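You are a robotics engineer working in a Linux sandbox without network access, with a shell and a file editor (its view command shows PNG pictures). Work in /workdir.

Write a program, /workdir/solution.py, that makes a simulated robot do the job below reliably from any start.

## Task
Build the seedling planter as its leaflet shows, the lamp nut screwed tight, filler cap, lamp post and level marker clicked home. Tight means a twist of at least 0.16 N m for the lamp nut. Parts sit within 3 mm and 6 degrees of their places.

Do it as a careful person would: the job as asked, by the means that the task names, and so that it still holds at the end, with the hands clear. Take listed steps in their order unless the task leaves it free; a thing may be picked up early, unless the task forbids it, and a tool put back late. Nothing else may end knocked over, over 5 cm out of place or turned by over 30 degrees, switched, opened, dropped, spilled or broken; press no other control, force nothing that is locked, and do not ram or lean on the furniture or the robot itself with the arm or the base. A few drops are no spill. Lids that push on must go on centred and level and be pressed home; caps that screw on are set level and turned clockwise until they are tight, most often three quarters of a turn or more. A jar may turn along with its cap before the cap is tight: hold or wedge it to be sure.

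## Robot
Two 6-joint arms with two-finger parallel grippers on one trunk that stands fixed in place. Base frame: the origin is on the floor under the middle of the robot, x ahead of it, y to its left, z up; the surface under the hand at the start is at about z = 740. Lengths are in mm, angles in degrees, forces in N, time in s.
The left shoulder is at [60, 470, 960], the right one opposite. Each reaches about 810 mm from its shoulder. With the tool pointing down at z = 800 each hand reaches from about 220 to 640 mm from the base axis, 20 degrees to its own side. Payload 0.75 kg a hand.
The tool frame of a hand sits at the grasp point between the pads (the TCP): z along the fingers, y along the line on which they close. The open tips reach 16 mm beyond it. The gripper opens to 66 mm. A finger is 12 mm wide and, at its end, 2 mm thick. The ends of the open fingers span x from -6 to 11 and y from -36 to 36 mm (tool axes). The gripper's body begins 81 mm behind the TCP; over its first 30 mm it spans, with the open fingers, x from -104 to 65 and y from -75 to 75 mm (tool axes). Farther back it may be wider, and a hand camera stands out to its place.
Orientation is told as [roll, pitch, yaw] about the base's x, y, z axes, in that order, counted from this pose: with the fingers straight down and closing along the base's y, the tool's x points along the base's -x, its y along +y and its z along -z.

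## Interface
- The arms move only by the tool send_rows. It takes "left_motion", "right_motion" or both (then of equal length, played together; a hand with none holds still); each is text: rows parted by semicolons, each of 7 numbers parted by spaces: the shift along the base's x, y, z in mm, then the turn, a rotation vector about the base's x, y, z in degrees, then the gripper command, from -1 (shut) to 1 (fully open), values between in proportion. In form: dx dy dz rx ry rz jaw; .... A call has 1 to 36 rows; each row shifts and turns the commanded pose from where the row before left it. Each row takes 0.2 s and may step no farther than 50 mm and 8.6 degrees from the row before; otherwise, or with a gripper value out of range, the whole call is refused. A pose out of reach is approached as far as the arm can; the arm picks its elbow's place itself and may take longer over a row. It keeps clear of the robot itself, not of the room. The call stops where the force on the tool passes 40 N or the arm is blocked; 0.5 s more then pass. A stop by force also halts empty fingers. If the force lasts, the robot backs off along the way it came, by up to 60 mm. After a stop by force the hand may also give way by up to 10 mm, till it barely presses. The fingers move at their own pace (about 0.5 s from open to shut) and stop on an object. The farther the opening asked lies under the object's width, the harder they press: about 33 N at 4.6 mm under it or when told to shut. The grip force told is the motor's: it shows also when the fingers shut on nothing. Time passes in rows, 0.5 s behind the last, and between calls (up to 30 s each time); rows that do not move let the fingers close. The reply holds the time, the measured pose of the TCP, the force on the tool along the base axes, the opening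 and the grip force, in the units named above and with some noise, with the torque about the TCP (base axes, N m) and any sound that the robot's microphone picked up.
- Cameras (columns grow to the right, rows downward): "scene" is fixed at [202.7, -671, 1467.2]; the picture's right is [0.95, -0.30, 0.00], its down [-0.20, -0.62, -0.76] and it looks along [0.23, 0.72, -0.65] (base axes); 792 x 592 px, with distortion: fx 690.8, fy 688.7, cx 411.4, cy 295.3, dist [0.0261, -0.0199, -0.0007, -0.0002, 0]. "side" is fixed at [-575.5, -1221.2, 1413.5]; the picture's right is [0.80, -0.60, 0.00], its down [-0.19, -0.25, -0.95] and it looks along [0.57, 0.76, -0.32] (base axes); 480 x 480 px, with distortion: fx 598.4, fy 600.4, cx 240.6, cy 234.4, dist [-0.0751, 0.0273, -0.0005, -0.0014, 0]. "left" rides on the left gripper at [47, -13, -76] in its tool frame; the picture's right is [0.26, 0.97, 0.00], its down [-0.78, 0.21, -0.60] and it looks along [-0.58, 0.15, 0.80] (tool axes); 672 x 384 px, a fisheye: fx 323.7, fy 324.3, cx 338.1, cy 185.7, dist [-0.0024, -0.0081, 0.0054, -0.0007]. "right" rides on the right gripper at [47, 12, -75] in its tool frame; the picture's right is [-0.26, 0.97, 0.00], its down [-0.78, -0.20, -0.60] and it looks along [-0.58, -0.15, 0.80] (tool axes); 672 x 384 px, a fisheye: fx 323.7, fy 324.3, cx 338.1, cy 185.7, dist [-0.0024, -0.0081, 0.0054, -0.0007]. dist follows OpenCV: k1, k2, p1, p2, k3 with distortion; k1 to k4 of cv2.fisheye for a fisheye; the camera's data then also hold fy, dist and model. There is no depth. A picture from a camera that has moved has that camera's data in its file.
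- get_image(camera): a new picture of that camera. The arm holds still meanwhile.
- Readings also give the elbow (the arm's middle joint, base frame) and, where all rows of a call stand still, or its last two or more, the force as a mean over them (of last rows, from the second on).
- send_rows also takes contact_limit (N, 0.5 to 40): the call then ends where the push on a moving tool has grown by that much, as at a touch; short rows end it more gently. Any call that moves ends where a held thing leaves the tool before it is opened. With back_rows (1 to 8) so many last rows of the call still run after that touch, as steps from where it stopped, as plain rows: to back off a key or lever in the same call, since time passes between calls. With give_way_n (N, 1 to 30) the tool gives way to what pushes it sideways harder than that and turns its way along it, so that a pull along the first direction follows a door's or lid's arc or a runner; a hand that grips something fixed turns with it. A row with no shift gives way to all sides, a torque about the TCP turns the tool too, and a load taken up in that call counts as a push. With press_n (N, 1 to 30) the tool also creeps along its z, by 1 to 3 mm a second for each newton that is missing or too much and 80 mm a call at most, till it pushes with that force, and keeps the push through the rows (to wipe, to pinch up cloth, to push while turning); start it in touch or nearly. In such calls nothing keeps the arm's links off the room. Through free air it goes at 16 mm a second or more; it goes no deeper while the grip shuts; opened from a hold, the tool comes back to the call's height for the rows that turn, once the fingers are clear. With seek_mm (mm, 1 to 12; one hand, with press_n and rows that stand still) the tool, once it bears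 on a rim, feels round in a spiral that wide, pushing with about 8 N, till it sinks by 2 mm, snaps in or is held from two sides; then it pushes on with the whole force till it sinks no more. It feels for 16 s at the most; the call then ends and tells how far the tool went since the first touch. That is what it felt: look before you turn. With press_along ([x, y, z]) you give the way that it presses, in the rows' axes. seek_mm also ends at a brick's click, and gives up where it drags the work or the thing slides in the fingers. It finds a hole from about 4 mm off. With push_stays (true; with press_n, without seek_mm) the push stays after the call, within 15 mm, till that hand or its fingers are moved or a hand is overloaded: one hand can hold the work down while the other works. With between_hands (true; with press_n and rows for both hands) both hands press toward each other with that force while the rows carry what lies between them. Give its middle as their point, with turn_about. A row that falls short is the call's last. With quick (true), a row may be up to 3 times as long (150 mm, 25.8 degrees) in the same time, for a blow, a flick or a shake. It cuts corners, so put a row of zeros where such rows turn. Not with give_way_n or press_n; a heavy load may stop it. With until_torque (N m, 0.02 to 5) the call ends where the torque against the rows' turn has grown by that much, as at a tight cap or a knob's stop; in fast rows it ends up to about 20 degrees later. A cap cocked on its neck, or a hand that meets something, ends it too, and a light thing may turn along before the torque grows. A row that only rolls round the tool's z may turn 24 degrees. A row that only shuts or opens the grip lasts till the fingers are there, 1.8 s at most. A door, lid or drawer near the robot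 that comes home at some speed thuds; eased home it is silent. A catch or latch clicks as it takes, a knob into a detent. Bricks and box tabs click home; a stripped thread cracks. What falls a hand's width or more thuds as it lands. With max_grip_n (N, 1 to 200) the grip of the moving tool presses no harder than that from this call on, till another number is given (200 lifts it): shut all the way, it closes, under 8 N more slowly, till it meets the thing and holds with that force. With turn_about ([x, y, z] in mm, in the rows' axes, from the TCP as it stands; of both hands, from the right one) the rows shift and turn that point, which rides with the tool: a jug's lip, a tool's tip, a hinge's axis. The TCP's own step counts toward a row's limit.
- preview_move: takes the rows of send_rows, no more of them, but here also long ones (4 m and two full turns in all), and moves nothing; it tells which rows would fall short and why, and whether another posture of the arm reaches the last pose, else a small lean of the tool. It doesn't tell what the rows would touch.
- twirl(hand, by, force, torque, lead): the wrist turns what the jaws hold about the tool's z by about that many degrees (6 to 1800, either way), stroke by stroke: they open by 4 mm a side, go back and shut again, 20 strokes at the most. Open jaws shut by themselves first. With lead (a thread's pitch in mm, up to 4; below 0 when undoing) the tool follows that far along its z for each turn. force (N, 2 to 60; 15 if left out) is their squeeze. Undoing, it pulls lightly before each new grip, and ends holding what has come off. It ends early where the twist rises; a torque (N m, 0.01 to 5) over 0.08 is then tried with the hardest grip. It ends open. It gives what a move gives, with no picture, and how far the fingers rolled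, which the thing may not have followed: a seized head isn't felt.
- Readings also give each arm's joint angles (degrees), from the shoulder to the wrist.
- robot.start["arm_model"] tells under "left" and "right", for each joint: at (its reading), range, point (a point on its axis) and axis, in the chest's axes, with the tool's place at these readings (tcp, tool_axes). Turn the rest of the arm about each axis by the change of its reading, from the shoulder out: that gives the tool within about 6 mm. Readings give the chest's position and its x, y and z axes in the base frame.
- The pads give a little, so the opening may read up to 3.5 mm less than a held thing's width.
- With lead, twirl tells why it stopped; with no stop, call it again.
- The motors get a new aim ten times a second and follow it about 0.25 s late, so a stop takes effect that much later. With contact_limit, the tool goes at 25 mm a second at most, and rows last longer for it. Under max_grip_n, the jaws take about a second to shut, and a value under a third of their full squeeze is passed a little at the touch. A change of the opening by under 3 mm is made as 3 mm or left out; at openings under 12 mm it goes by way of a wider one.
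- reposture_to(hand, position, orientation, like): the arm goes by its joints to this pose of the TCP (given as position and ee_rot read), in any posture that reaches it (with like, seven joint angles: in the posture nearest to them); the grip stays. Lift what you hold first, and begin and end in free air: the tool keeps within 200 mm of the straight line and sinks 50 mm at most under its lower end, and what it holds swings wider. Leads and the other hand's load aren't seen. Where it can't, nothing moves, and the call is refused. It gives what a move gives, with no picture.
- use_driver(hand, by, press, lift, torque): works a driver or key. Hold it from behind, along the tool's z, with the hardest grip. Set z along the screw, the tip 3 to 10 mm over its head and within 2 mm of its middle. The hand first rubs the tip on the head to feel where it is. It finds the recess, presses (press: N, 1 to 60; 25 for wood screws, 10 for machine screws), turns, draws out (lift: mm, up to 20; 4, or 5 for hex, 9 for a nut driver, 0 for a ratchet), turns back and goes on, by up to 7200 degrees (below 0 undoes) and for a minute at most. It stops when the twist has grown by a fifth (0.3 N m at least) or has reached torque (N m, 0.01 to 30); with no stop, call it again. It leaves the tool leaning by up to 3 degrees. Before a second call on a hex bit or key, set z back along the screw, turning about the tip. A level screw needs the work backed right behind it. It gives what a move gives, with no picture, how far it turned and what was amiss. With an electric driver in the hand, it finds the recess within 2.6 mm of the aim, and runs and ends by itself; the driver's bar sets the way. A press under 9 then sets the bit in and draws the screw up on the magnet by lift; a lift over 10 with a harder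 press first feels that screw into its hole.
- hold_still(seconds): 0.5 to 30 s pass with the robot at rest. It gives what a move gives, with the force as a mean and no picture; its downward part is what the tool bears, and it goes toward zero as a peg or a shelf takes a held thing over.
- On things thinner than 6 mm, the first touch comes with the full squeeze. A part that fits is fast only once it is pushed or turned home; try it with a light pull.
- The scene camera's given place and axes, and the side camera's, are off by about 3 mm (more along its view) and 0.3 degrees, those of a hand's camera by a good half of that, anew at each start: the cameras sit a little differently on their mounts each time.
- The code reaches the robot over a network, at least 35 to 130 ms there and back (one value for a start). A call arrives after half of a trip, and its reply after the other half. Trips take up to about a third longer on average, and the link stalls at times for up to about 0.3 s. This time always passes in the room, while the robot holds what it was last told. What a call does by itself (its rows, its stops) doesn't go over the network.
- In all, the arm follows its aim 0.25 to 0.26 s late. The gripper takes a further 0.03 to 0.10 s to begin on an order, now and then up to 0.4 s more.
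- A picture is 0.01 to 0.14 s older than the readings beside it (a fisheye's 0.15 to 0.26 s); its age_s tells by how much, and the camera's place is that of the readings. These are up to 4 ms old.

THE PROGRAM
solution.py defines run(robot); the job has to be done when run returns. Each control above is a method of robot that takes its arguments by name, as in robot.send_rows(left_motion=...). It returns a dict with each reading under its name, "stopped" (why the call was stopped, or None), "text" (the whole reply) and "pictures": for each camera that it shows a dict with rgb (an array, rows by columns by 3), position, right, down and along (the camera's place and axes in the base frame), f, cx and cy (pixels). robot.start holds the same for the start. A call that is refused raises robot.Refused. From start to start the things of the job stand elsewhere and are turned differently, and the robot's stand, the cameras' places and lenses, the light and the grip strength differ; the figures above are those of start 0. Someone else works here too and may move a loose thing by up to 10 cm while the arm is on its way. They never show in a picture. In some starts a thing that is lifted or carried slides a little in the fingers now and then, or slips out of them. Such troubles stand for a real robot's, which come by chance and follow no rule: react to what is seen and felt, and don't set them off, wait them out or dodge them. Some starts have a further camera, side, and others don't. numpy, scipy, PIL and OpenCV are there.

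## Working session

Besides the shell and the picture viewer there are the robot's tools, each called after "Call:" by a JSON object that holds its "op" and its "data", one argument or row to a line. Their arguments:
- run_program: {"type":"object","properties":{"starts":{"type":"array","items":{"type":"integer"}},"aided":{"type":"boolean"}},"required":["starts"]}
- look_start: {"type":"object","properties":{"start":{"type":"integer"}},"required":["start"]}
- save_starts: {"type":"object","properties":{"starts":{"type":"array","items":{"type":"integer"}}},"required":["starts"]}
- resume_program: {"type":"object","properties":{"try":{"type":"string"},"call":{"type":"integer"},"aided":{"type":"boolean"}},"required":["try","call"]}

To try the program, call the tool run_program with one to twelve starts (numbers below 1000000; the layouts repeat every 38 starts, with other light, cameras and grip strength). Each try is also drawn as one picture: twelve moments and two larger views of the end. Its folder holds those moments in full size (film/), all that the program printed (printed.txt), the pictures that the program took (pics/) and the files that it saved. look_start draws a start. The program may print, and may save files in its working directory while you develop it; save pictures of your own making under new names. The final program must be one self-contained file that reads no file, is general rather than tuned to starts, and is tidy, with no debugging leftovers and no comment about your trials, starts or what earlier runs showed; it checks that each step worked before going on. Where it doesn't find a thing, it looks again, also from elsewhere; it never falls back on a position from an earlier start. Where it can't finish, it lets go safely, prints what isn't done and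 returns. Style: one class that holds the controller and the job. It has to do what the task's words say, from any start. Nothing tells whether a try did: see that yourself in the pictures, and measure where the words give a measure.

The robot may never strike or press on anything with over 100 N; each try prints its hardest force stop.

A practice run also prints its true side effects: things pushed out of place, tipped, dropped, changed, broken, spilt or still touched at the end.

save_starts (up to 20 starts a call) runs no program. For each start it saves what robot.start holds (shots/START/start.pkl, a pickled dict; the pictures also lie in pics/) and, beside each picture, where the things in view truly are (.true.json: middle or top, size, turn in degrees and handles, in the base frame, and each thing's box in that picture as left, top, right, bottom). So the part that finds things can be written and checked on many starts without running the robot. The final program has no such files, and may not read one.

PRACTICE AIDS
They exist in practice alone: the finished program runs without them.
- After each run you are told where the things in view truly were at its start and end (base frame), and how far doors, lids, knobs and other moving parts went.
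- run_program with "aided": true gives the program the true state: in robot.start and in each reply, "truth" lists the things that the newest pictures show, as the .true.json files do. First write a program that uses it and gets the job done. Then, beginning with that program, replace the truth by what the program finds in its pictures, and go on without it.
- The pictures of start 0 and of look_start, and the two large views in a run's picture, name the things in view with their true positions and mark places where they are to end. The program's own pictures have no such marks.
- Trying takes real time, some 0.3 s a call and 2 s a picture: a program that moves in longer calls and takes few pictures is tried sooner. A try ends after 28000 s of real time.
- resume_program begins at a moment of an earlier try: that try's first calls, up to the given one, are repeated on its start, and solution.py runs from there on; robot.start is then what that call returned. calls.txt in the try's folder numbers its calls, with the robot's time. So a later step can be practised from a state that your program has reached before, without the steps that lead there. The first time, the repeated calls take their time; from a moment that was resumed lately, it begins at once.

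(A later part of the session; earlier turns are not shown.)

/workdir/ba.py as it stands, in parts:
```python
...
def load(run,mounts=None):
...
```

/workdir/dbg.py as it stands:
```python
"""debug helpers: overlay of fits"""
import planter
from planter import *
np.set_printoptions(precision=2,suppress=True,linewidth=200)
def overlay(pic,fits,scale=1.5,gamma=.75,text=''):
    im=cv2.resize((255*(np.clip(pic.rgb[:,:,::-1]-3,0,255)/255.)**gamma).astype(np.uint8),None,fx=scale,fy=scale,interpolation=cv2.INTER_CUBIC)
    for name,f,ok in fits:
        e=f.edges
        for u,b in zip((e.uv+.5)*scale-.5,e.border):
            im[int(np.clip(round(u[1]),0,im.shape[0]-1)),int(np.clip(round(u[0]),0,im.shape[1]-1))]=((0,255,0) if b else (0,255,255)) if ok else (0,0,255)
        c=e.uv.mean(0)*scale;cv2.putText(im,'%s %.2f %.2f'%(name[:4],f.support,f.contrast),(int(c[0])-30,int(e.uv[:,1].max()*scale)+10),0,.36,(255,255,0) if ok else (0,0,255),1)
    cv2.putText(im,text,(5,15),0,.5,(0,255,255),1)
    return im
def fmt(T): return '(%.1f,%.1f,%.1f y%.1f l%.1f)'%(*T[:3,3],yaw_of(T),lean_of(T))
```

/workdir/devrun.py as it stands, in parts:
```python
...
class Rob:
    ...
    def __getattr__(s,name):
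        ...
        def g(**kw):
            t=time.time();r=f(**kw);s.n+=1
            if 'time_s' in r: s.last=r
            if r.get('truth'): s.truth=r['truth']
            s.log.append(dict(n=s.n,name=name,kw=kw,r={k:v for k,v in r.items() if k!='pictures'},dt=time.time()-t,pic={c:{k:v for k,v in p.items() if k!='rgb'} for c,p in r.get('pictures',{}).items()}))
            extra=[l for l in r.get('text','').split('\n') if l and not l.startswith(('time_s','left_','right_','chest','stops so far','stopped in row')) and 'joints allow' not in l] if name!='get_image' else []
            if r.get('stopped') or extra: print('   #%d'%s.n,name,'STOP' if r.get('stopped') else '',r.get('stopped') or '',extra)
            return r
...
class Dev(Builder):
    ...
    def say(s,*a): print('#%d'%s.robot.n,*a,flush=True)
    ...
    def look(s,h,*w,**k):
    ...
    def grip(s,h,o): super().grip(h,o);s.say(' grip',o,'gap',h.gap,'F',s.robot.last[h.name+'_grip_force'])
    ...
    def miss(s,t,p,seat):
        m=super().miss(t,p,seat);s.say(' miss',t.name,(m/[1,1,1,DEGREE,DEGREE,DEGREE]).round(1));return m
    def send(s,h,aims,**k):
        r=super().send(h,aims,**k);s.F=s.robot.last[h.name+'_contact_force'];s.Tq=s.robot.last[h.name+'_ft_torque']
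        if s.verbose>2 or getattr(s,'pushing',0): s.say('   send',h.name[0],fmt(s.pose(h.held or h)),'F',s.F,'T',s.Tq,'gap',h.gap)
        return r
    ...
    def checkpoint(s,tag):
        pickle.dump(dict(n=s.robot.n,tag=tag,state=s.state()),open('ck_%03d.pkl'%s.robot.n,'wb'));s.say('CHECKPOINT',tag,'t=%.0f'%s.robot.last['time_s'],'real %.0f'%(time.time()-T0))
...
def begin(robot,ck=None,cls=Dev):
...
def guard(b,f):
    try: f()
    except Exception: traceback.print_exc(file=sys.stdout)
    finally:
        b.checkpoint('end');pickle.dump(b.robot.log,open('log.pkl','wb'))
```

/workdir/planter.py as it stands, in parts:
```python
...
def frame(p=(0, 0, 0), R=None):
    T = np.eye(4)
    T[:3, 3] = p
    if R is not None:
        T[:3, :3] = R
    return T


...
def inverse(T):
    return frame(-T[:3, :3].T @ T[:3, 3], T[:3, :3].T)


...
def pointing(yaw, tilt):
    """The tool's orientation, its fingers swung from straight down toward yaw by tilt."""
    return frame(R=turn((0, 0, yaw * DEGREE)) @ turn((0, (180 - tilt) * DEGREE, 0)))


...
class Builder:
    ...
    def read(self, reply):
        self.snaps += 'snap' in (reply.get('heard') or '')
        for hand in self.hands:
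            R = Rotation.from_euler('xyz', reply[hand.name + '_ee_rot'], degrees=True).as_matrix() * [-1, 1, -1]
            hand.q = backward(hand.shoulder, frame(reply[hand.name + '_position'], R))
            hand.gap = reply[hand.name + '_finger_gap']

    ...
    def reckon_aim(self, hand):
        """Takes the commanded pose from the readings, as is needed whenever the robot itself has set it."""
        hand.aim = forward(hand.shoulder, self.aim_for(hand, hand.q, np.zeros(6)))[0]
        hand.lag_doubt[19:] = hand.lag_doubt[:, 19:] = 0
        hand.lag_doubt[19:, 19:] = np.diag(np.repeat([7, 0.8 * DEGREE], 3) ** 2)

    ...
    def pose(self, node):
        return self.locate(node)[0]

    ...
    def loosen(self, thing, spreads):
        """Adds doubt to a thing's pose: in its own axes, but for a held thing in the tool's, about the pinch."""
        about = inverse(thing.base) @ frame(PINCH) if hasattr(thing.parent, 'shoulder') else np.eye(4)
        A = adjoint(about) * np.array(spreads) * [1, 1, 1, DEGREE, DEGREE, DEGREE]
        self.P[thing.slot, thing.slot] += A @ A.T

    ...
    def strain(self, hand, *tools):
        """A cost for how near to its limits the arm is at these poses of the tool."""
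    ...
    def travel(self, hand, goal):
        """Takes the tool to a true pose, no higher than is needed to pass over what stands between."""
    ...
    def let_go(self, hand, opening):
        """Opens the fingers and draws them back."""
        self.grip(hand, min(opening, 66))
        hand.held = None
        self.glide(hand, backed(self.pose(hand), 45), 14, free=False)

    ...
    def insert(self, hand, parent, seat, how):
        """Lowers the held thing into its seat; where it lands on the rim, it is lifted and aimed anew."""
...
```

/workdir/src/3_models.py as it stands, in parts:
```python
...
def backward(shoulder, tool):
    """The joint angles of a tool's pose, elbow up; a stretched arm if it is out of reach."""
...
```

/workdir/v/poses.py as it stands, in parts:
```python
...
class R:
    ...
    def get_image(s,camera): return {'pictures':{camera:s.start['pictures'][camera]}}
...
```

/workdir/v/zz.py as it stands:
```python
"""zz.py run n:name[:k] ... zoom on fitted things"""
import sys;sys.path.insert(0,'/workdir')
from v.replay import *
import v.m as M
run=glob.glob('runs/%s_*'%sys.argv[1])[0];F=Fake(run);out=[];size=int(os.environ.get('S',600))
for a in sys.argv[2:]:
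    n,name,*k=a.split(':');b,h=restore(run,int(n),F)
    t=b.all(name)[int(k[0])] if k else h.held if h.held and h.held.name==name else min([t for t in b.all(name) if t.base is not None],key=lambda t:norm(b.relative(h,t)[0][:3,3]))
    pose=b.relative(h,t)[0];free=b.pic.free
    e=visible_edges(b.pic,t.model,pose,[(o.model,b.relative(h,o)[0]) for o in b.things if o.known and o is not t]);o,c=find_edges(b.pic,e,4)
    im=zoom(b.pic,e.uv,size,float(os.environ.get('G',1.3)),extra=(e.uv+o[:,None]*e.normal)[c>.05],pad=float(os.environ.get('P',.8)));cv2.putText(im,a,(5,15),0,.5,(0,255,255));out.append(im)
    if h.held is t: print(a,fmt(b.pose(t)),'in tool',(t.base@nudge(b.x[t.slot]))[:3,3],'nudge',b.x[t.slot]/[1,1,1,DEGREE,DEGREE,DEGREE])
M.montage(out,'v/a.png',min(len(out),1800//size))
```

View /workdir/v/a.png

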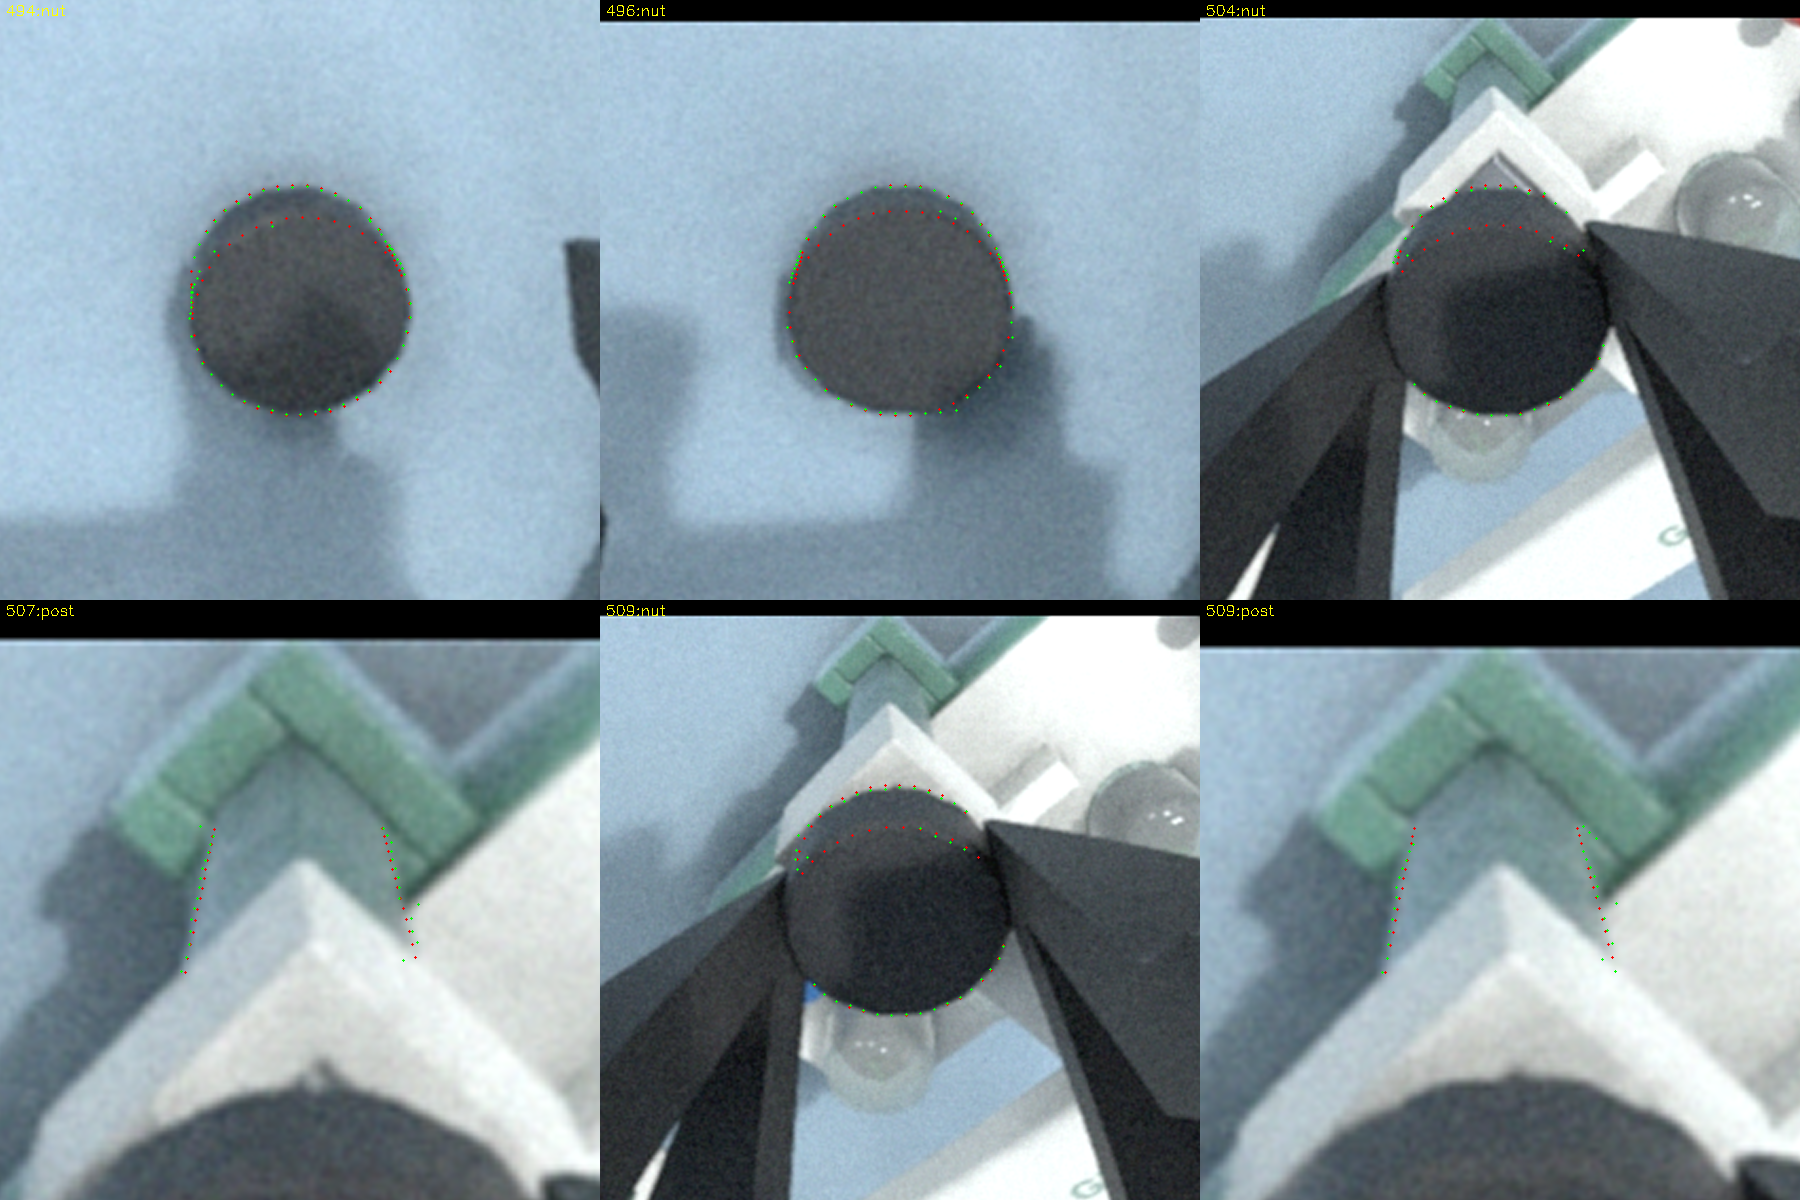

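```bash
cd /workdir && cat > solution.py <<'EOF'
import sys;sys.path.insert(0,'/workdir')
from devrun import *
def run(robot):
    b=begin(robot,'/workdir/runs/022_start1/ck_509.pkl');b.verbose=2
    def f():
        t=b.the('nut');how=FITTINGS['nut'][0];post=b.the('post');hand=b.hands[1]
        seat=pickle.load(open('/workdir/runs/022_start1/seat.pkl','rb'))
        for k in range(4):
            r=b.robot.twirl(hand='right',by=360,force=15,torque=0.22,lead=1.25)
            print(r['text']);print({k:v for k,v in r.items() if k not in('text','pictures','truth')})
            b.read(r);b.reckon_aim(hand);hand.opening=hand.gap
            if hand.held:
                hand.held=None;b.put(t,post,how.seat@frame((0,0,4)),[1,1,4,2,2,0])
            print(fmt(b.pose(hand)),hand.q/DEGREE)
            b.look(hand,t,b.the('head'));b.miss(t,post,how.seat)
            b.checkpoint('tw')
            if 'twist' in r['text'] and 'rose' in r['text']: break
    guard(b,f)
EOF
```

```text
(no output)
```

Call:
{"op": "resume_program", "data": {
  "try": "022_start1",
  "call": 509,
  "aided": true
}}

```text
start 1: the program ran to its end; ended at 948 s after 8 calls; force stops 0; side effects: none; picture: runs/023_start1/film.png
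truly, at the start (base frame, mm): planter trough middle [574.0, 36.0, 771.0], turned -99.0 degrees; water pump middle [397.0, 163.0, 765.0], turned -114.0 degrees; level float middle [413.0, 79.0, 782.0], turned -77.0 degrees; planter deck middle [548.0, 278.0, 757.0], turned 5.0 degrees; net pot middle [342.0, 301.0, 760.0], turned -106.0 degrees; seedling plug middle [372.0, 385.0, 770.0], turned -111.0 degrees; grow dome middle [338.0, -269.0, 760.0], turned -130.0 degrees; net pot middle [489.0, 405.0, 760.0], turned -110.0 degrees; seedling plug middle [528.0, 489.0, 770.0], turned -38.0 degrees; grow dome middle [416.0, -371.0, 760.0], turned -126.0 degrees; net pot middle [596.0, 399.0, 760.0], turned -66.0 degrees; seedling plug middle [607.0, 509.0, 770.0], turned -2.0 degrees; grow dome middle [567.0, -377.0, 760.0], turned -73.0 degrees; net pot middle [777.0, 364.0, 760.0], turned -95.0 degrees; seedling plug middle [694.0, 472.0, 770.0], turned 53.0 degrees; grow dome middle [752.0, -351.0, 760.0], turned -87.0 degrees
truly, at the end (base frame, mm): planter trough middle [397.0, 4.0, 771.0], turned 179.0 degrees; level float middle [291.0, -6.0, 788.0], turned -78.0 degrees; planter deck middle [397.0, 23.0, 813.0], turned 179.0 degrees; net pot middle [291.0, 46.0, 794.0], turned -106.0 degrees; seedling plug middle [292.0, 47.0, 806.0], turned -111.0 degrees; grow dome middle [291.0, 47.0, 826.0], turned -132.0 degrees; net pot middle [361.0, 47.0, 794.0], turned -106.0 degrees; seedling plug middle [361.0, 47.0, 806.0], turned -35.0 degrees; grow dome middle [361.0, 47.0, 826.0], turned -154.0 degrees; net pot middle [431.0, 44.0, 794.0], turned -68.0 degrees; seedling plug middle [431.0, 43.0, 806.0], turned -2.0 degrees; grow dome middle [432.0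, 43.0, 826.0], turned -91.0 degrees; net pot middle [503.0, 43.0, 794.0], turned -111.0 degrees; seedling plug middle [504.0, 42.0, 806.0], turned 67.0 degrees; grow dome middle [503.0, 43.0, 826.0], turned -23.0 degrees; grow lamp middle [396.0, -1.0, 930.0], turned 180.0 degrees
-38.51   2.59  89.79 175.42]
#515  look r nut[0.72/0.47/29] d=[-0.1 -0.   0.1 -0.1  0.1  0. ] head[0.90/0.74/95] d=[-0.1 -0.  -0.  -0.   0.   0. ]
#515  miss nut [-0.1 -0.6  6.7  0.5 -0.5  0. ]
#515 CHECKPOINT tw t=945 real 120
   #516 twirl STOP the jaws are shut, and hold nothing ['fingers rolled: 0.0', 'strokes: 0', 'stopped: the jaws are shut, and hold nothing']
time_s: 947.4
left_position: [290.1, 421.6, 993.1]
left_ee_rot: [-0.7, -3.1, 0.9]
left_contact_force: [1.2, -0.2, -0.1]
left_mean force: [0.09, 0.0, 0.09]
left_ft_torque: [-0.02, -0.01, 0.01]
left_finger_gap: 38.2
left_grip_force: 0.1
left_joint angles: [11.8, -24.2, 0.0, 126.8, 0.1, 74.3, 12.6]
left_elbow: [-7.1, 484.1, 1257.9]
right_position: [394.2, -54.5, 989.1]
right_ee_rot: [-2.3, 3.7, -125.2]
right_contact_force: [4.2, 3.8, 0.6]
right_mean force: [3.88, 4.77, 1.01]
right_ft_torque: [0.01, 0.05, -0.04]
right_finger_gap: 0.0
right_grip_force: 2.3
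right_joint angles: [50.2, 35.2, 0.0, 51.5, 2.5, 89.8, 175.4]
right_elbow: [202.0, -300.2, 1170.9]
chest position: [-0.1, -0.2, 960.2]
chest axes: [[1.0, 0.0, 0.0], [0.0, 1.0, 0.0], [0.0, 0.0, 1.0]]
stops so far: 2, the hardest at 40 N
fingers rolled: 0.0
strokes: 0
stopped: the jaws are shut, and hold nothing
{'stopped': 'the jaws are shut, and hold nothing', 'time_s': 947.4, 'left_position': [290.1, 421.6, 993.1], 'left_ee_rot': [-0.7, -3.1, 0.9], 'left_contact_force': [1.2, -0.2, -0.1], 'left_mean force': [0.09, 0.0, 0.09], 'left_ft_torque': [-0.02, -0.01, 0.01], 'left_finger_gap': 38.2, 'left_grip_force': 0.1, 'left_joint angles': [11.8, -24.2, 0.0, 126.8, 0.1, 74.3, 12.6], 'left_elbow': [-7.1, 484.1, 1257.9], 'right_position': [394.2, -54.5, 989.1], 'right_ee_rot': [-2.3, 3.7, -125.2], 'right_contact_force': [4.2, 3.8, 0.6], 'right_mean force': [3.88, 4.77, 1.01], 'right_ft_torque': [0.01, 0.05, -0.04], 'right_finger_gap': 0.0, 'right_grip_force': 2.3, 'right_joint angles': [50.2, 35.2, 0.0, 51.5, 2.5, 89.8, 175.4], 'right_elbow': [202.0, -300.2, 1170.9], 'chest position': [-0.1, -0.2, 960.2], 'chest axes': [[1.0, 0.0, 0.0], [0.0, 1.0, 0.0], [0.0, 0.0, 1.0]], 'stops so far': '2, the hardest at 40 N', 'fingers rolled': 0.0, 'strokes': 0}
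(390.4,-61.3,988.7 y56.8 l177.8) [ 50.23  35.21 -38.53   2.59  89.82 175.42]
#517  look r nut[0.79/0.52/29] d=[-0.1 -0.   0.1 -0.1  0.1  0. ] head[0.95/0.75/95] d=[-0.1 -0.  -0.  -0.   0.   0. ]
#517  miss nut [-0.1 -0.7  6.8  0.4 -0.5  0. ]
#517 CHECKPOINT tw t=947 real 124
#517 CHECKPOINT end t=947 real 124
```

```bash
cd /workdir && grep -v "^left_\|^{\|^chest\|^right_elbow" runs/023_start1/printed.txt | cut -c1-250 | head -80; ls runs/023_start1/film
```

```text
   #510 twirl STOP the force on the tool changed by as much as was asked; the commanded pose is now the measured one ['stopped: the force on the tool changed by as much as was asked; the commanded pose is now the measured one', 'fingers rolled: 162.0
time_s: 937.2
right_position: [393.9, -54.6, 988.7]
right_ee_rot: [-2.2, 3.5, -124.8]
right_contact_force: [-3.8, -5.3, -3.5]
right_ft_torque: [0.2, -0.27, 0.02]
right_finger_gap: 65.9
right_grip_force: 0.1
right_joint angles: [50.3, 35.3, 0.0, 51.5, 2.4, 89.9, 175.1]
stops so far: 2, the hardest at 40 N
stopped: the force on the tool changed by as much as was asked; the commanded pose is now the measured one
fingers rolled: 162.0
strokes: 4
(390.2,-61.0,988.7 y57.3 l177.7) [ 50.28  35.34 -38.69   2.49  90.05 175.09]
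#511  look r nut[1.00/0.77/50] d=[-0.1 -0.9  2.6  0.8 -0.7  0.1] head[0.94/0.74/95] d=[-0.1 -0.2  0.3 -0.2 -0.1  0.2]
#511  miss nut [-0.  -0.5  6.5  0.8 -0.7 -0. ]
#511 CHECKPOINT tw t=937 real 109
   #512 twirl STOP the jaws are shut, and hold nothing ['fingers rolled: 0.0', 'strokes: 0', 'stopped: the jaws are shut, and hold nothing']
time_s: 942.7
right_position: [394.3, -54.4, 988.9]
right_ee_rot: [-2.3, 3.7, -125.2]
right_contact_force: [5.3, 4.8, 1.0]
right_mean force: [5.08, 5.88, 1.76]
right_ft_torque: [0.06, 0.06, 0.02]
right_finger_gap: 0.0
right_grip_force: 2.4
right_joint angles: [50.2, 35.2, 0.0, 51.5, 2.6, 89.8, 175.4]
stops so far: 2, the hardest at 40 N
fingers rolled: 0.0
strokes: 0
stopped: the jaws are shut, and hold nothing
(390.5,-61.2,988.5 y56.8 l177.7) [ 50.22  35.25 -38.56   2.59  89.8  175.42]
#513  look r nut[0.82/0.53/28] d=[-0.1 -0.2  0.1 -0.2 -0.   0. ] head[0.97/0.75/95] d=[-0.2 -0.1 -0.  -0.   0.1  0. ]
#513  miss nut [-0.  -0.6  6.7  0.6 -0.7  0. ]
#513 CHECKPOINT tw t=943 real 117
   #514 twirl STOP the jaws are shut, and hold nothing ['fingers rolled: 0.0', 'strokes: 0', 'stopped: the jaws are shut, and hold nothing']
time_s: 945.0
right_position: [394.2, -54.5, 989.0]
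right_ee_rot: [-2.3, 3.7, -125.2]
right_contact_force: [4.5, 5.1, 0.7]
right_mean force: [4.49, 5.19, 1.04]
right_ft_torque: [0.01, 0.07, 0.03]
right_finger_gap: 0.0
right_grip_force: 2.1
right_joint angles: [50.2, 35.2, 0.0, 51.5, 2.5, 89.8, 175.4]
stops so far: 2, the hardest at 40 N
fingers rolled: 0.0
strokes: 0
stopped: the jaws are shut, and hold nothing
(390.4,-61.3,988.6 y56.8 l177.8) [ 50.23  35.21 -38.51   2.59  89.79 175.42]
#515  look r nut[0.72/0.47/29] d=[-0.1 -0.   0.1 -0.1  0.1  0. ] head[0.90/0.74/95] d=[-0.1 -0.  -0.  -0.   0.   0. ]
#515  miss nut [-0.1 -0.6  6.7  0.5 -0.5  0. ]
#515 CHECKPOINT tw t=945 real 120
   #516 twirl STOP the jaws are shut, and hold nothing ['fingers rolled: 0.0', 'strokes: 0', 'stopped: the jaws are shut, and hold nothing']
time_s: 947.4
right_position: [394.2, -54.5, 989.1]
right_ee_rot: [-2.3, 3.7, -125.2]
right_contact_force: [4.2, 3.8, 0.6]
right_mean force: [3.88, 4.77, 1.01]
right_ft_torque: [0.01, 0.05, -0.04]
right_finger_gap: 0.0
right_grip_force: 2.3
right_joint angles: [50.2, 35.2, 0.0, 51.5, 2.5, 89.8, 175.4]
stops so far: 2, the hardest at 40 N
fingers rolled: 0.0
strokes: 0
stopped: the jaws are shut, and hold nothing
(390.4,-61.3,988.7 y56.8 l177.8) [ 50.23  35.21 -38.53   2.59  89.82 175.42]
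#517  look r nut[0.79/0.52/29] d=[-0.1 -0.   0.1 -0.1  0.1  0. ] head[0.95/0.75/95] d=[-0.1 -0.  -0.  -0.   0.   0. ]
#517  miss nut [-0.1 -0.7  6.8  0.4 -0.5  0. ]
#517 CHECKPOINT tw t=947 real 124
#517 CHECKPOINT end t=947 real 124
00_864s.png
01_864s.png
02_864s.png
03_937s.png
04_937s.png
05_937s.png
06_937s.png
07_937s.png
08_937s.png
09_948s.png
10_948s.png
11_948s.png
```

View /workdir/runs/023_start1/film.png

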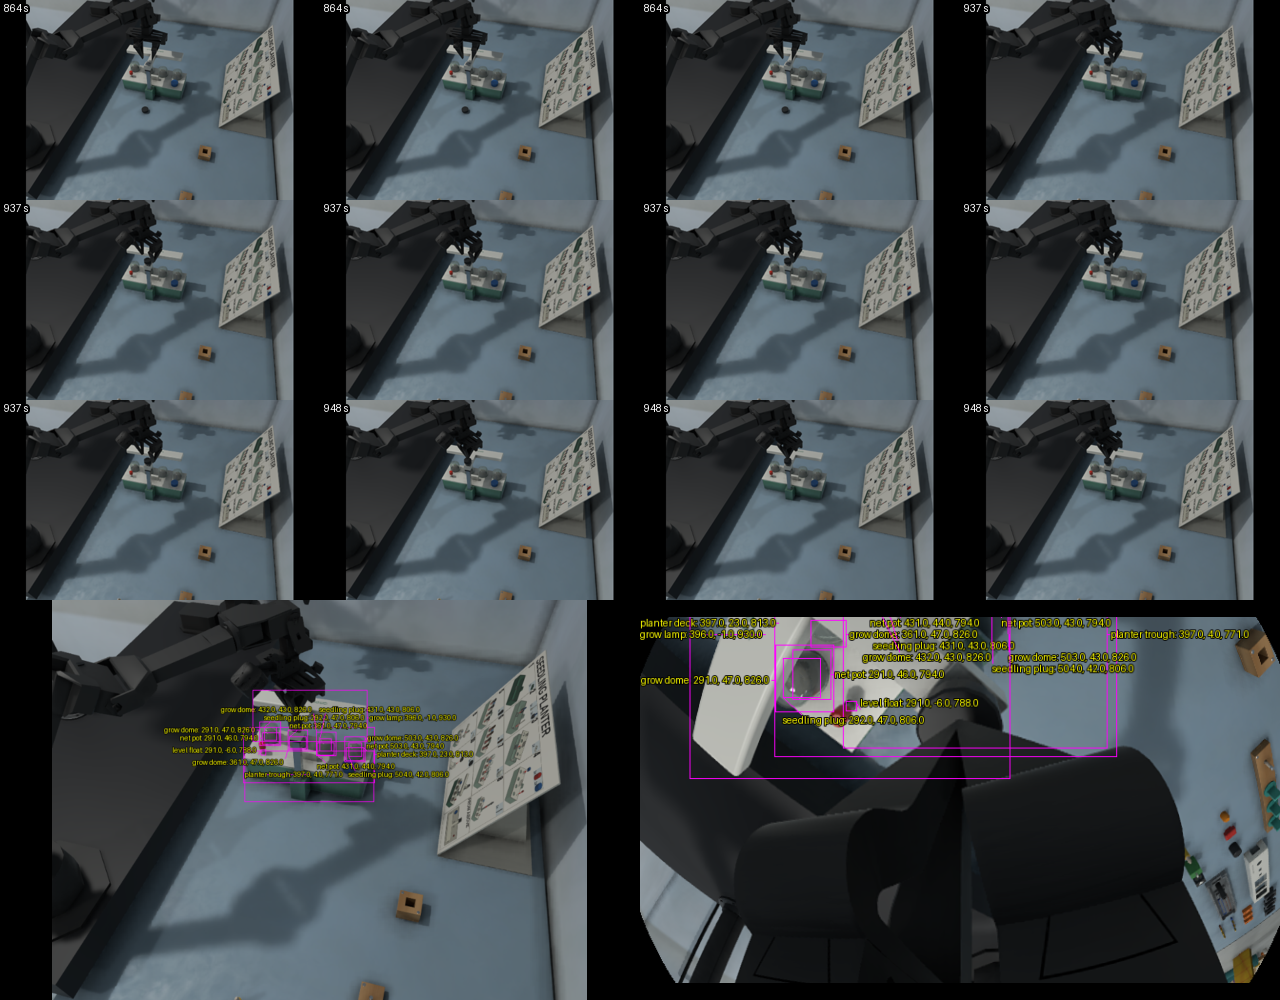

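```bash
cd /workdir && head -32 runs/023_start1/printed.txt | cut -c1-900; tail -12 runs/023_start1/calls.txt | cut -c1-300; python - <<'EOF'
import pickle
L=pickle.load(open('runs/022_start1/log.pkl','rb'))
r=[l for l in L if 'time_s' in l['r']][-1]['r'];print(r['text'])
EOF
G=1.6 P=1.6 S=600 python v/zz.py 023 511:nut 517:nut
```

```text
   #510 twirl STOP the force on the tool changed by as much as was asked; the commanded pose is now the measured one ['stopped: the force on the tool changed by as much as was asked; the commanded pose is now the measured one', 'fingers rolled: 162.0', 'strokes: 4']
time_s: 937.2
left_position: [290.1, 421.6, 993.1]
left_ee_rot: [-0.7, -3.1, 0.9]
left_contact_force: [-0.1, 0.5, 0.1]
left_ft_torque: [0.03, 0.0, 0.04]
left_finger_gap: 38.2
left_grip_force: 0.1
left_joint angles: [11.8, -24.2, 0.0, 126.8, 0.1, 74.3, 12.6]
left_elbow: [-7.1, 484.1, 1257.9]
right_position: [393.9, -54.6, 988.7]
right_ee_rot: [-2.2, 3.5, -124.8]
right_contact_force: [-3.8, -5.3, -3.5]
right_ft_torque: [0.2, -0.27, 0.02]
right_finger_gap: 65.9
right_grip_force: 0.1
right_joint angles: [50.3, 35.3, 0.0, 51.5, 2.4, 89.9, 175.1]
right_elbow: [202.0, -299.0, 1171.0]
chest position: [-0.1, -0.2, 960.2]
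chest axes: [[1.0, 0.0, 0.0], [0.0, 1.0, 0.0], [0.0, 0.0, 1.0]]
stops so far: 2, the hardest at 40 N
stopped: the force on the tool changed by as much as was asked; the commanded pose is now the measured one
fingers rolled: 162.0
strokes: 4
{'stopped': 'the force on the tool changed by as much as was asked; the commanded pose is now the measured one', 'time_s': 937.2, 'left_position': [290.1, 421.6, 993.1], 'left_ee_rot': [-0.7, -3.1, 0.9], 'left_contact_force': [-0.1, 0.5, 0.1], 'left_ft_torque': [0.03, 0.0, 0.04], 'left_finger_gap': 38.2, 'left_grip_force': 0.1, 'left_joint angles': [11.8, -24.2, 0.0, 126.8, 0.1, 74.3, 12.6], 'left_elbow': [-7.1, 484.1, 1257.9], 'right_position': [393.9, -54.6, 988.7], 'right_ee_rot': [-2.2, 3.5, -124.8], 'right_contact_force': [-3.8, -5.3, -3.5], 'right_ft_torque': [0.2, -0.27, 0.02], 'right_finger_gap': 65.9, 'right_grip_force': 0.1, 'right_joint angles': [50.3, 35.3, 0.0, 51.5, 2.4, 89.9, 175.1], 'right_elbow': [202.0, -299.0, 1171.0], 'chest position': [-0.1, -0.2, 960.2], 'chest axes': [[1.0, 0.0, 0.0], [0.0, 1.0, 0.0], [0.0, 0.0, 1.0]], 'stops so far': '2, the hardest at 40 N', 'fin
(390.2,-61.0,988.7 y57.3 l177.7) [ 50.28  35.34 -38.69   2.49  90.05 175.09]
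#511  look r nut[1.00/0.77/50] d=[-0.1 -0.9  2.6  0.8 -0.7  0.1] head[0.94/0.74/95] d=[-0.1 -0.2  0.3 -0.2 -0.1  0.2]
#511  miss nut [-0.  -0.5  6.5  0.8 -0.7 -0. ]
#511 CHECKPOINT tw t=937 real 109
   #512 twirl STOP the jaws are shut, and hold nothing ['fingers rolled: 0.0', 'strokes: 0', 'stopped: the jaws are shut, and hold nothing']
time_s: 942.7
left_position: [290.1, 421.6, 993.1]
506 886.3 s send_rows
507 886.4 s get_image
508 888.4 s send_rows
509 888.5 s get_image
510 937.2 s twirl
511 937.4 s get_image
512 942.7 s twirl
513 942.8 s get_image
514 945.0 s twirl
515 945.2 s get_image
516 947.4 s twirl
517 947.5 s get_image
time_s: 888.4
left_position: [290.1, 421.6, 993.1]
left_ee_rot: [-0.7, -3.1, 0.9]
left_contact_force: [-0.1, 0.0, 0.7]
left_ft_torque: [-0.02, 0.03, 0.04]
left_finger_gap: 38.2
left_grip_force: 0.1
left_joint angles: [11.8, -24.2, 0.0, 126.8, 0.1, 74.3, 12.6]
left_elbow: [-7.1, 484.1, 1257.9]
right_position: [394.6, -50.1, 969.8]
right_ee_rot: [1.0, -3.2, 56.9]
right_contact_force: [14.2, 19.5, 5.4]
right_ft_torque: [-0.31, 0.12, -0.03]
right_finger_gap: 28.1
right_grip_force: 32.8
right_joint angles: [51.0, 36.4, 0.0, 52.9, 1.3, 87.5, -6.0]
right_elbow: [202.2, -294.1, 1166.1]
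right joints allow a turn about the tool's z of: [180.0, -160.0]
chest position: [-0.1, -0.2, 960.2]
chest axes: [[1.0, 0.0, 0.0], [0.0, 1.0, 0.0], [0.0, 0.0, 1.0]]
stops so far: 2, the hardest at 40 N
```

View /workdir/runs/023_start1/film/03_937s.png

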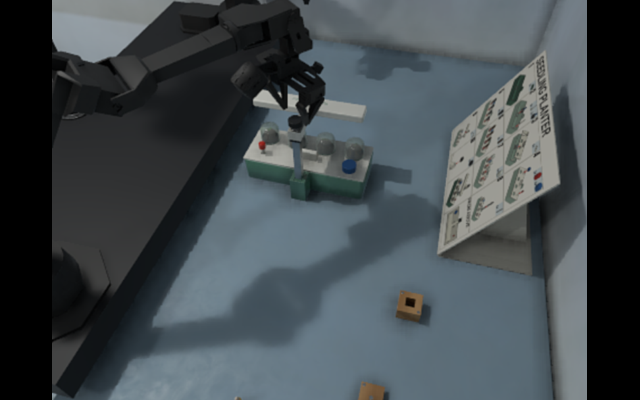

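```bash
cd /workdir && cat > solution.py <<'EOF'
import sys;sys.path.insert(0,'/workdir')
from devrun import *
def run(robot):
    b=begin(robot,'/workdir/runs/022_start1/ck_509.pkl');b.verbose=1
    def f():
        t=b.the('nut');how=FITTINGS['nut'][0];post=b.the('post');hand=b.hands[1];head=b.the('head')
        def side():
            L=b.hands[0]
            r=b.robot.get_image(camera='scene')
        def roll(by,**k):
            q=backward(hand.shoulder,hand.aim);n=int(abs(by)/8)+1
            ok=b.send(hand,[q+np.r_[0,0,0,0,0,by*DEGREE*(i+1)/n] for i in range(n)]+[q+np.r_[0,0,0,0,0,by*DEGREE]]*2,**k)
            a=backward(hand.shoulder,hand.aim)
            b.say('roll',by,'q6 %.1f lag %.2f'%(hand.q[5]/DEGREE,(a-hand.q)[5]/DEGREE),fmt(b.pose(hand)),'F',b.F,'T',b.Tq,'gap',hand.gap,b.robot.last.get('heard'))
            return ok and abs(b.Tq[2])<.3
        for stroke in range(4):
            ok=True
            while ok and hand.q[5]<130*DEGREE:
                ok=roll(24)
            b.look(hand,t,head) if hand.held is None else b.look(hand,t)
            b.miss(t,post,how.seat)
            if not ok: break
            if hand.held:
                b.put(t,post,inverse(b.pose(post))@b.pose(t),[1,1,2,1,1,0]);hand.held=None
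            b.grip(hand,50)
            roll(-280)
            b.loosen(t,[.3,.3,1,.3,.3,0])
            b.look(hand,t,head);b.miss(t,post,how.seat)
            b.grip(hand,0)
        b.checkpoint('turned')
        if hand.held:
            b.put(t,post,inverse(b.pose(post))@b.pose(t),[1,1,2,1,1,0]);hand.held=None
        b.let_go(hand,50)
        c=b.pose(t)[:3,3]
        tool=pointing(55,55);tool[:3,3]=c-110*tool[:3,2]-[0,0,0]
        hand.opening=66
        print(b.strain(hand,tool))
        b.travel(hand,tool)
        b.look(hand,t,head);b.miss(t,post,how.seat)
    guard(b,f)
EOF
```

```text
(no output)
```

Call:
{"op": "resume_program", "data": {
  "try": "022_start1",
  "call": 509,
  "aided": true
}}

```text
start 1: the program ran to its end; ended at 1021 s after 69 calls; force stops 0; side effects: none; picture: runs/024_start1/film.png
truly, at the start (base frame, mm): planter trough middle [574.0, 36.0, 771.0], turned -99.0 degrees; water pump middle [397.0, 163.0, 765.0], turned -114.0 degrees; level float middle [413.0, 79.0, 782.0], turned -77.0 degrees; planter deck middle [548.0, 278.0, 757.0], turned 5.0 degrees; net pot middle [342.0, 301.0, 760.0], turned -106.0 degrees; seedling plug middle [372.0, 385.0, 770.0], turned -111.0 degrees; grow dome middle [338.0, -269.0, 760.0], turned -130.0 degrees; net pot middle [489.0, 405.0, 760.0], turned -110.0 degrees; seedling plug middle [528.0, 489.0, 770.0], turned -38.0 degrees; grow dome middle [416.0, -371.0, 760.0], turned -126.0 degrees; net pot middle [596.0, 399.0, 760.0], turned -66.0 degrees; seedling plug middle [607.0, 509.0, 770.0], turned -2.0 degrees; grow dome middle [567.0, -377.0, 760.0], turned -73.0 degrees; net pot middle [777.0, 364.0, 760.0], turned -95.0 degrees; seedling plug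 middle [694.0, 472.0, 770.0], turned 53.0 degrees; grow dome middle [752.0, -351.0, 760.0], turned -87.0 degrees
truly, at the end (base frame, mm): planter trough middle [397.0, 4.0, 771.0], turned 179.0 degrees; level float middle [292.0, -6.0, 788.0], turned -78.0 degrees; planter deck middle [397.0, 23.0, 813.0], turned 179.0 degrees; net pot middle [291.0, 46.0, 794.0], turned -106.0 degrees; seedling plug middle [292.0, 47.0, 806.0], turned -111.0 degrees; grow dome middle [292.0, 47.0, 826.0], turned -132.0 degrees; net pot middle [361.0, 47.0, 794.0], turned -106.0 degrees; seedling plug middle [361.0, 47.0, 806.0], turned -35.0 degrees; grow dome middle [361.0, 47.0, 826.0], turned -154.0 degrees; net pot middle [431.0, 44.0, 794.0], turned -68.0 degrees; seedling plug middle [431.0, 43.0, 806.0], turned -2.0 degrees; grow dome middle [432.0, 43.0, 826.0], turned -91.0 degrees; net pot middle [503.0, 43.0, 794.0], turned -111.0 degrees; seedling plug middle [504.0, 42.0, 806.0], turned 67.0 degrees; grow dome middle [503.0, 43.0, 826.0], turned -23.0 degrees; grow lamp middle [396.0, -1.0, 930.0], turned 180.0 degrees
.2 -0.4  5.1 -1.6  0.2 51.2]
#553  grip 50 gap 50.4 F 0.1
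#555 roll -280 q6 -125.6 lag -0.70 (391.1,-58.7,976.8 y-1.6 l177.9) F [8.3, 10.2, 4.1] T [-0.24, 0.2, -0.03] gap 50.4 None
#556  look r nut[0.79/0.62/52] d=[ 0.1  0.2 -0.5  0.  -0.2 -0. ] head[0.84/0.65/82] d=[-0.1 -0.1  0.  -0.   0.  -0. ]
#556  miss nut [ 0.1 -0.2  4.6 -1.5 -0.  51.2]
#557  grip 0 gap 28.8 F 32.8
#558 roll 24 q6 -102.5 lag 0.22 (390.8,-58.9,976.5 y-24.6 l177.9) F [-11.0, -13.3, -4.2] T [0.37, -0.25, 0.08] gap 28.8 None
#559 roll 24 q6 -78.7 lag 0.47 (390.6,-59.2,976.6 y-48.3 l178.0) F [-11.0, -13.0, -3.7] T [0.31, -0.42, 0.05] gap 28.8 None
#560 roll 24 q6 -54.8 lag 0.57 (390.4,-59.6,976.6 y-72.2 l178.3) F [-9.7, -12.8, -3.1] T [0.23, -0.43, 0.03] gap 28.8 None
#561 roll 24 q6 -30.8 lag 0.49 (390.2,-59.6,976.7 y-96.4 l178.4) F [-3.8, -5.0, 0.2] T [0.06, -0.22, 0.04] gap 28.8 None
#562 roll 24 q6 -6.6 lag 0.36 (389.4,-59.3,976.5 y-120.5 l178.4) F [-1.8, 0.4, 1.6] T [-0.4, -0.15, 0.06] gap 28.8 None
#563 roll 24 q6 17.4 lag 0.35 (389.0,-59.0,976.6 y-144.5 l178.4) F [-4.5, -4.2, 0.5] T [-0.03, -0.26, 0.05] gap 28.8 None
#564 roll 24 q6 41.3 lag 0.44 (389.0,-58.1,976.5 y-168.4 l178.2) F [8.1, 12.1, 9.7] T [-0.65, 0.13, 0.06] gap 28.8 None
#565 roll 24 q6 65.2 lag 0.51 (388.9,-57.7,976.4 y167.7 l178.1) F [-2.8, -1.1, 0.4] T [-0.12, -0.14, 0.04] gap 28.8 None
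#566 roll 24 q6 89.1 lag 0.59 (389.0,-57.7,976.4 y143.8 l177.9) F [-1.6, 0.5, -1.0] T [-0.16, 0.05, 0.07] gap 28.8 None
#567 roll 24 q6 113.3 lag 0.46 (389.5,-57.4,976.4 y119.7 l177.5) F [1.2, 2.9, 0.7] T [0.22, -0.04, 0.01] gap 28.8 None
#568 roll 24 q6 137.7 lag -0.02 (389.6,-57.1,976.6 y95.3 l177.6) F [-7.4, -8.1, -1.4] T [0.28, -0.25, 0.06] gap 28.8 None
#569  look r nut[0.96/0.74/33] d=[ 0.  -0.5 -0.5  0.  -0.1 -0. ] head[0.77/0.52/47] d=[ 0.2 -0.1  0.1  0.   0.  -0. ]
#569  miss nut [ 0.3 -0.4  4.1 -1.5 -0.1 51.2]
#570  grip 50 gap 50.0 F 0.1
#572 roll -280 q6 -141.7 lag -0.55 (391.3,-58.8,977.9 y14.6 l177.7) F [-0.6, -1.4, -0.7] T [0.21, -0.05, -0.02] gap 50.0 None
#573  look r nut[1.00/0.93/51] d=[-0.1  0.3 -0.3  0.1 -0.3  0.1] head[0.90/0.52/56] d=[-0.2 -0.  -0.  -0.   0.   0.1]
#573  miss nut [ 0.2 -0.2  3.8 -1.2 -0.3 51.2]
#574  grip 0 gap 28.4 F 32.9
#574 CHECKPOINT turned t=1012 real 310
#575  grip 50 gap 50.4 F 0.0
inf
#578  look r nut[0.77/0.63/56] d=[ 0.3  0.2 -0.4  0.3  0.2 -0. ] head[0.91/0.60/139] d=[-0.   0.4 -0.   0.  -0.  -0. ]
#578  miss nut [ 0.3 -0.3  3.5 -1.   0.  51.2]
#578 CHECKPOINT end t=1021 real 322
```

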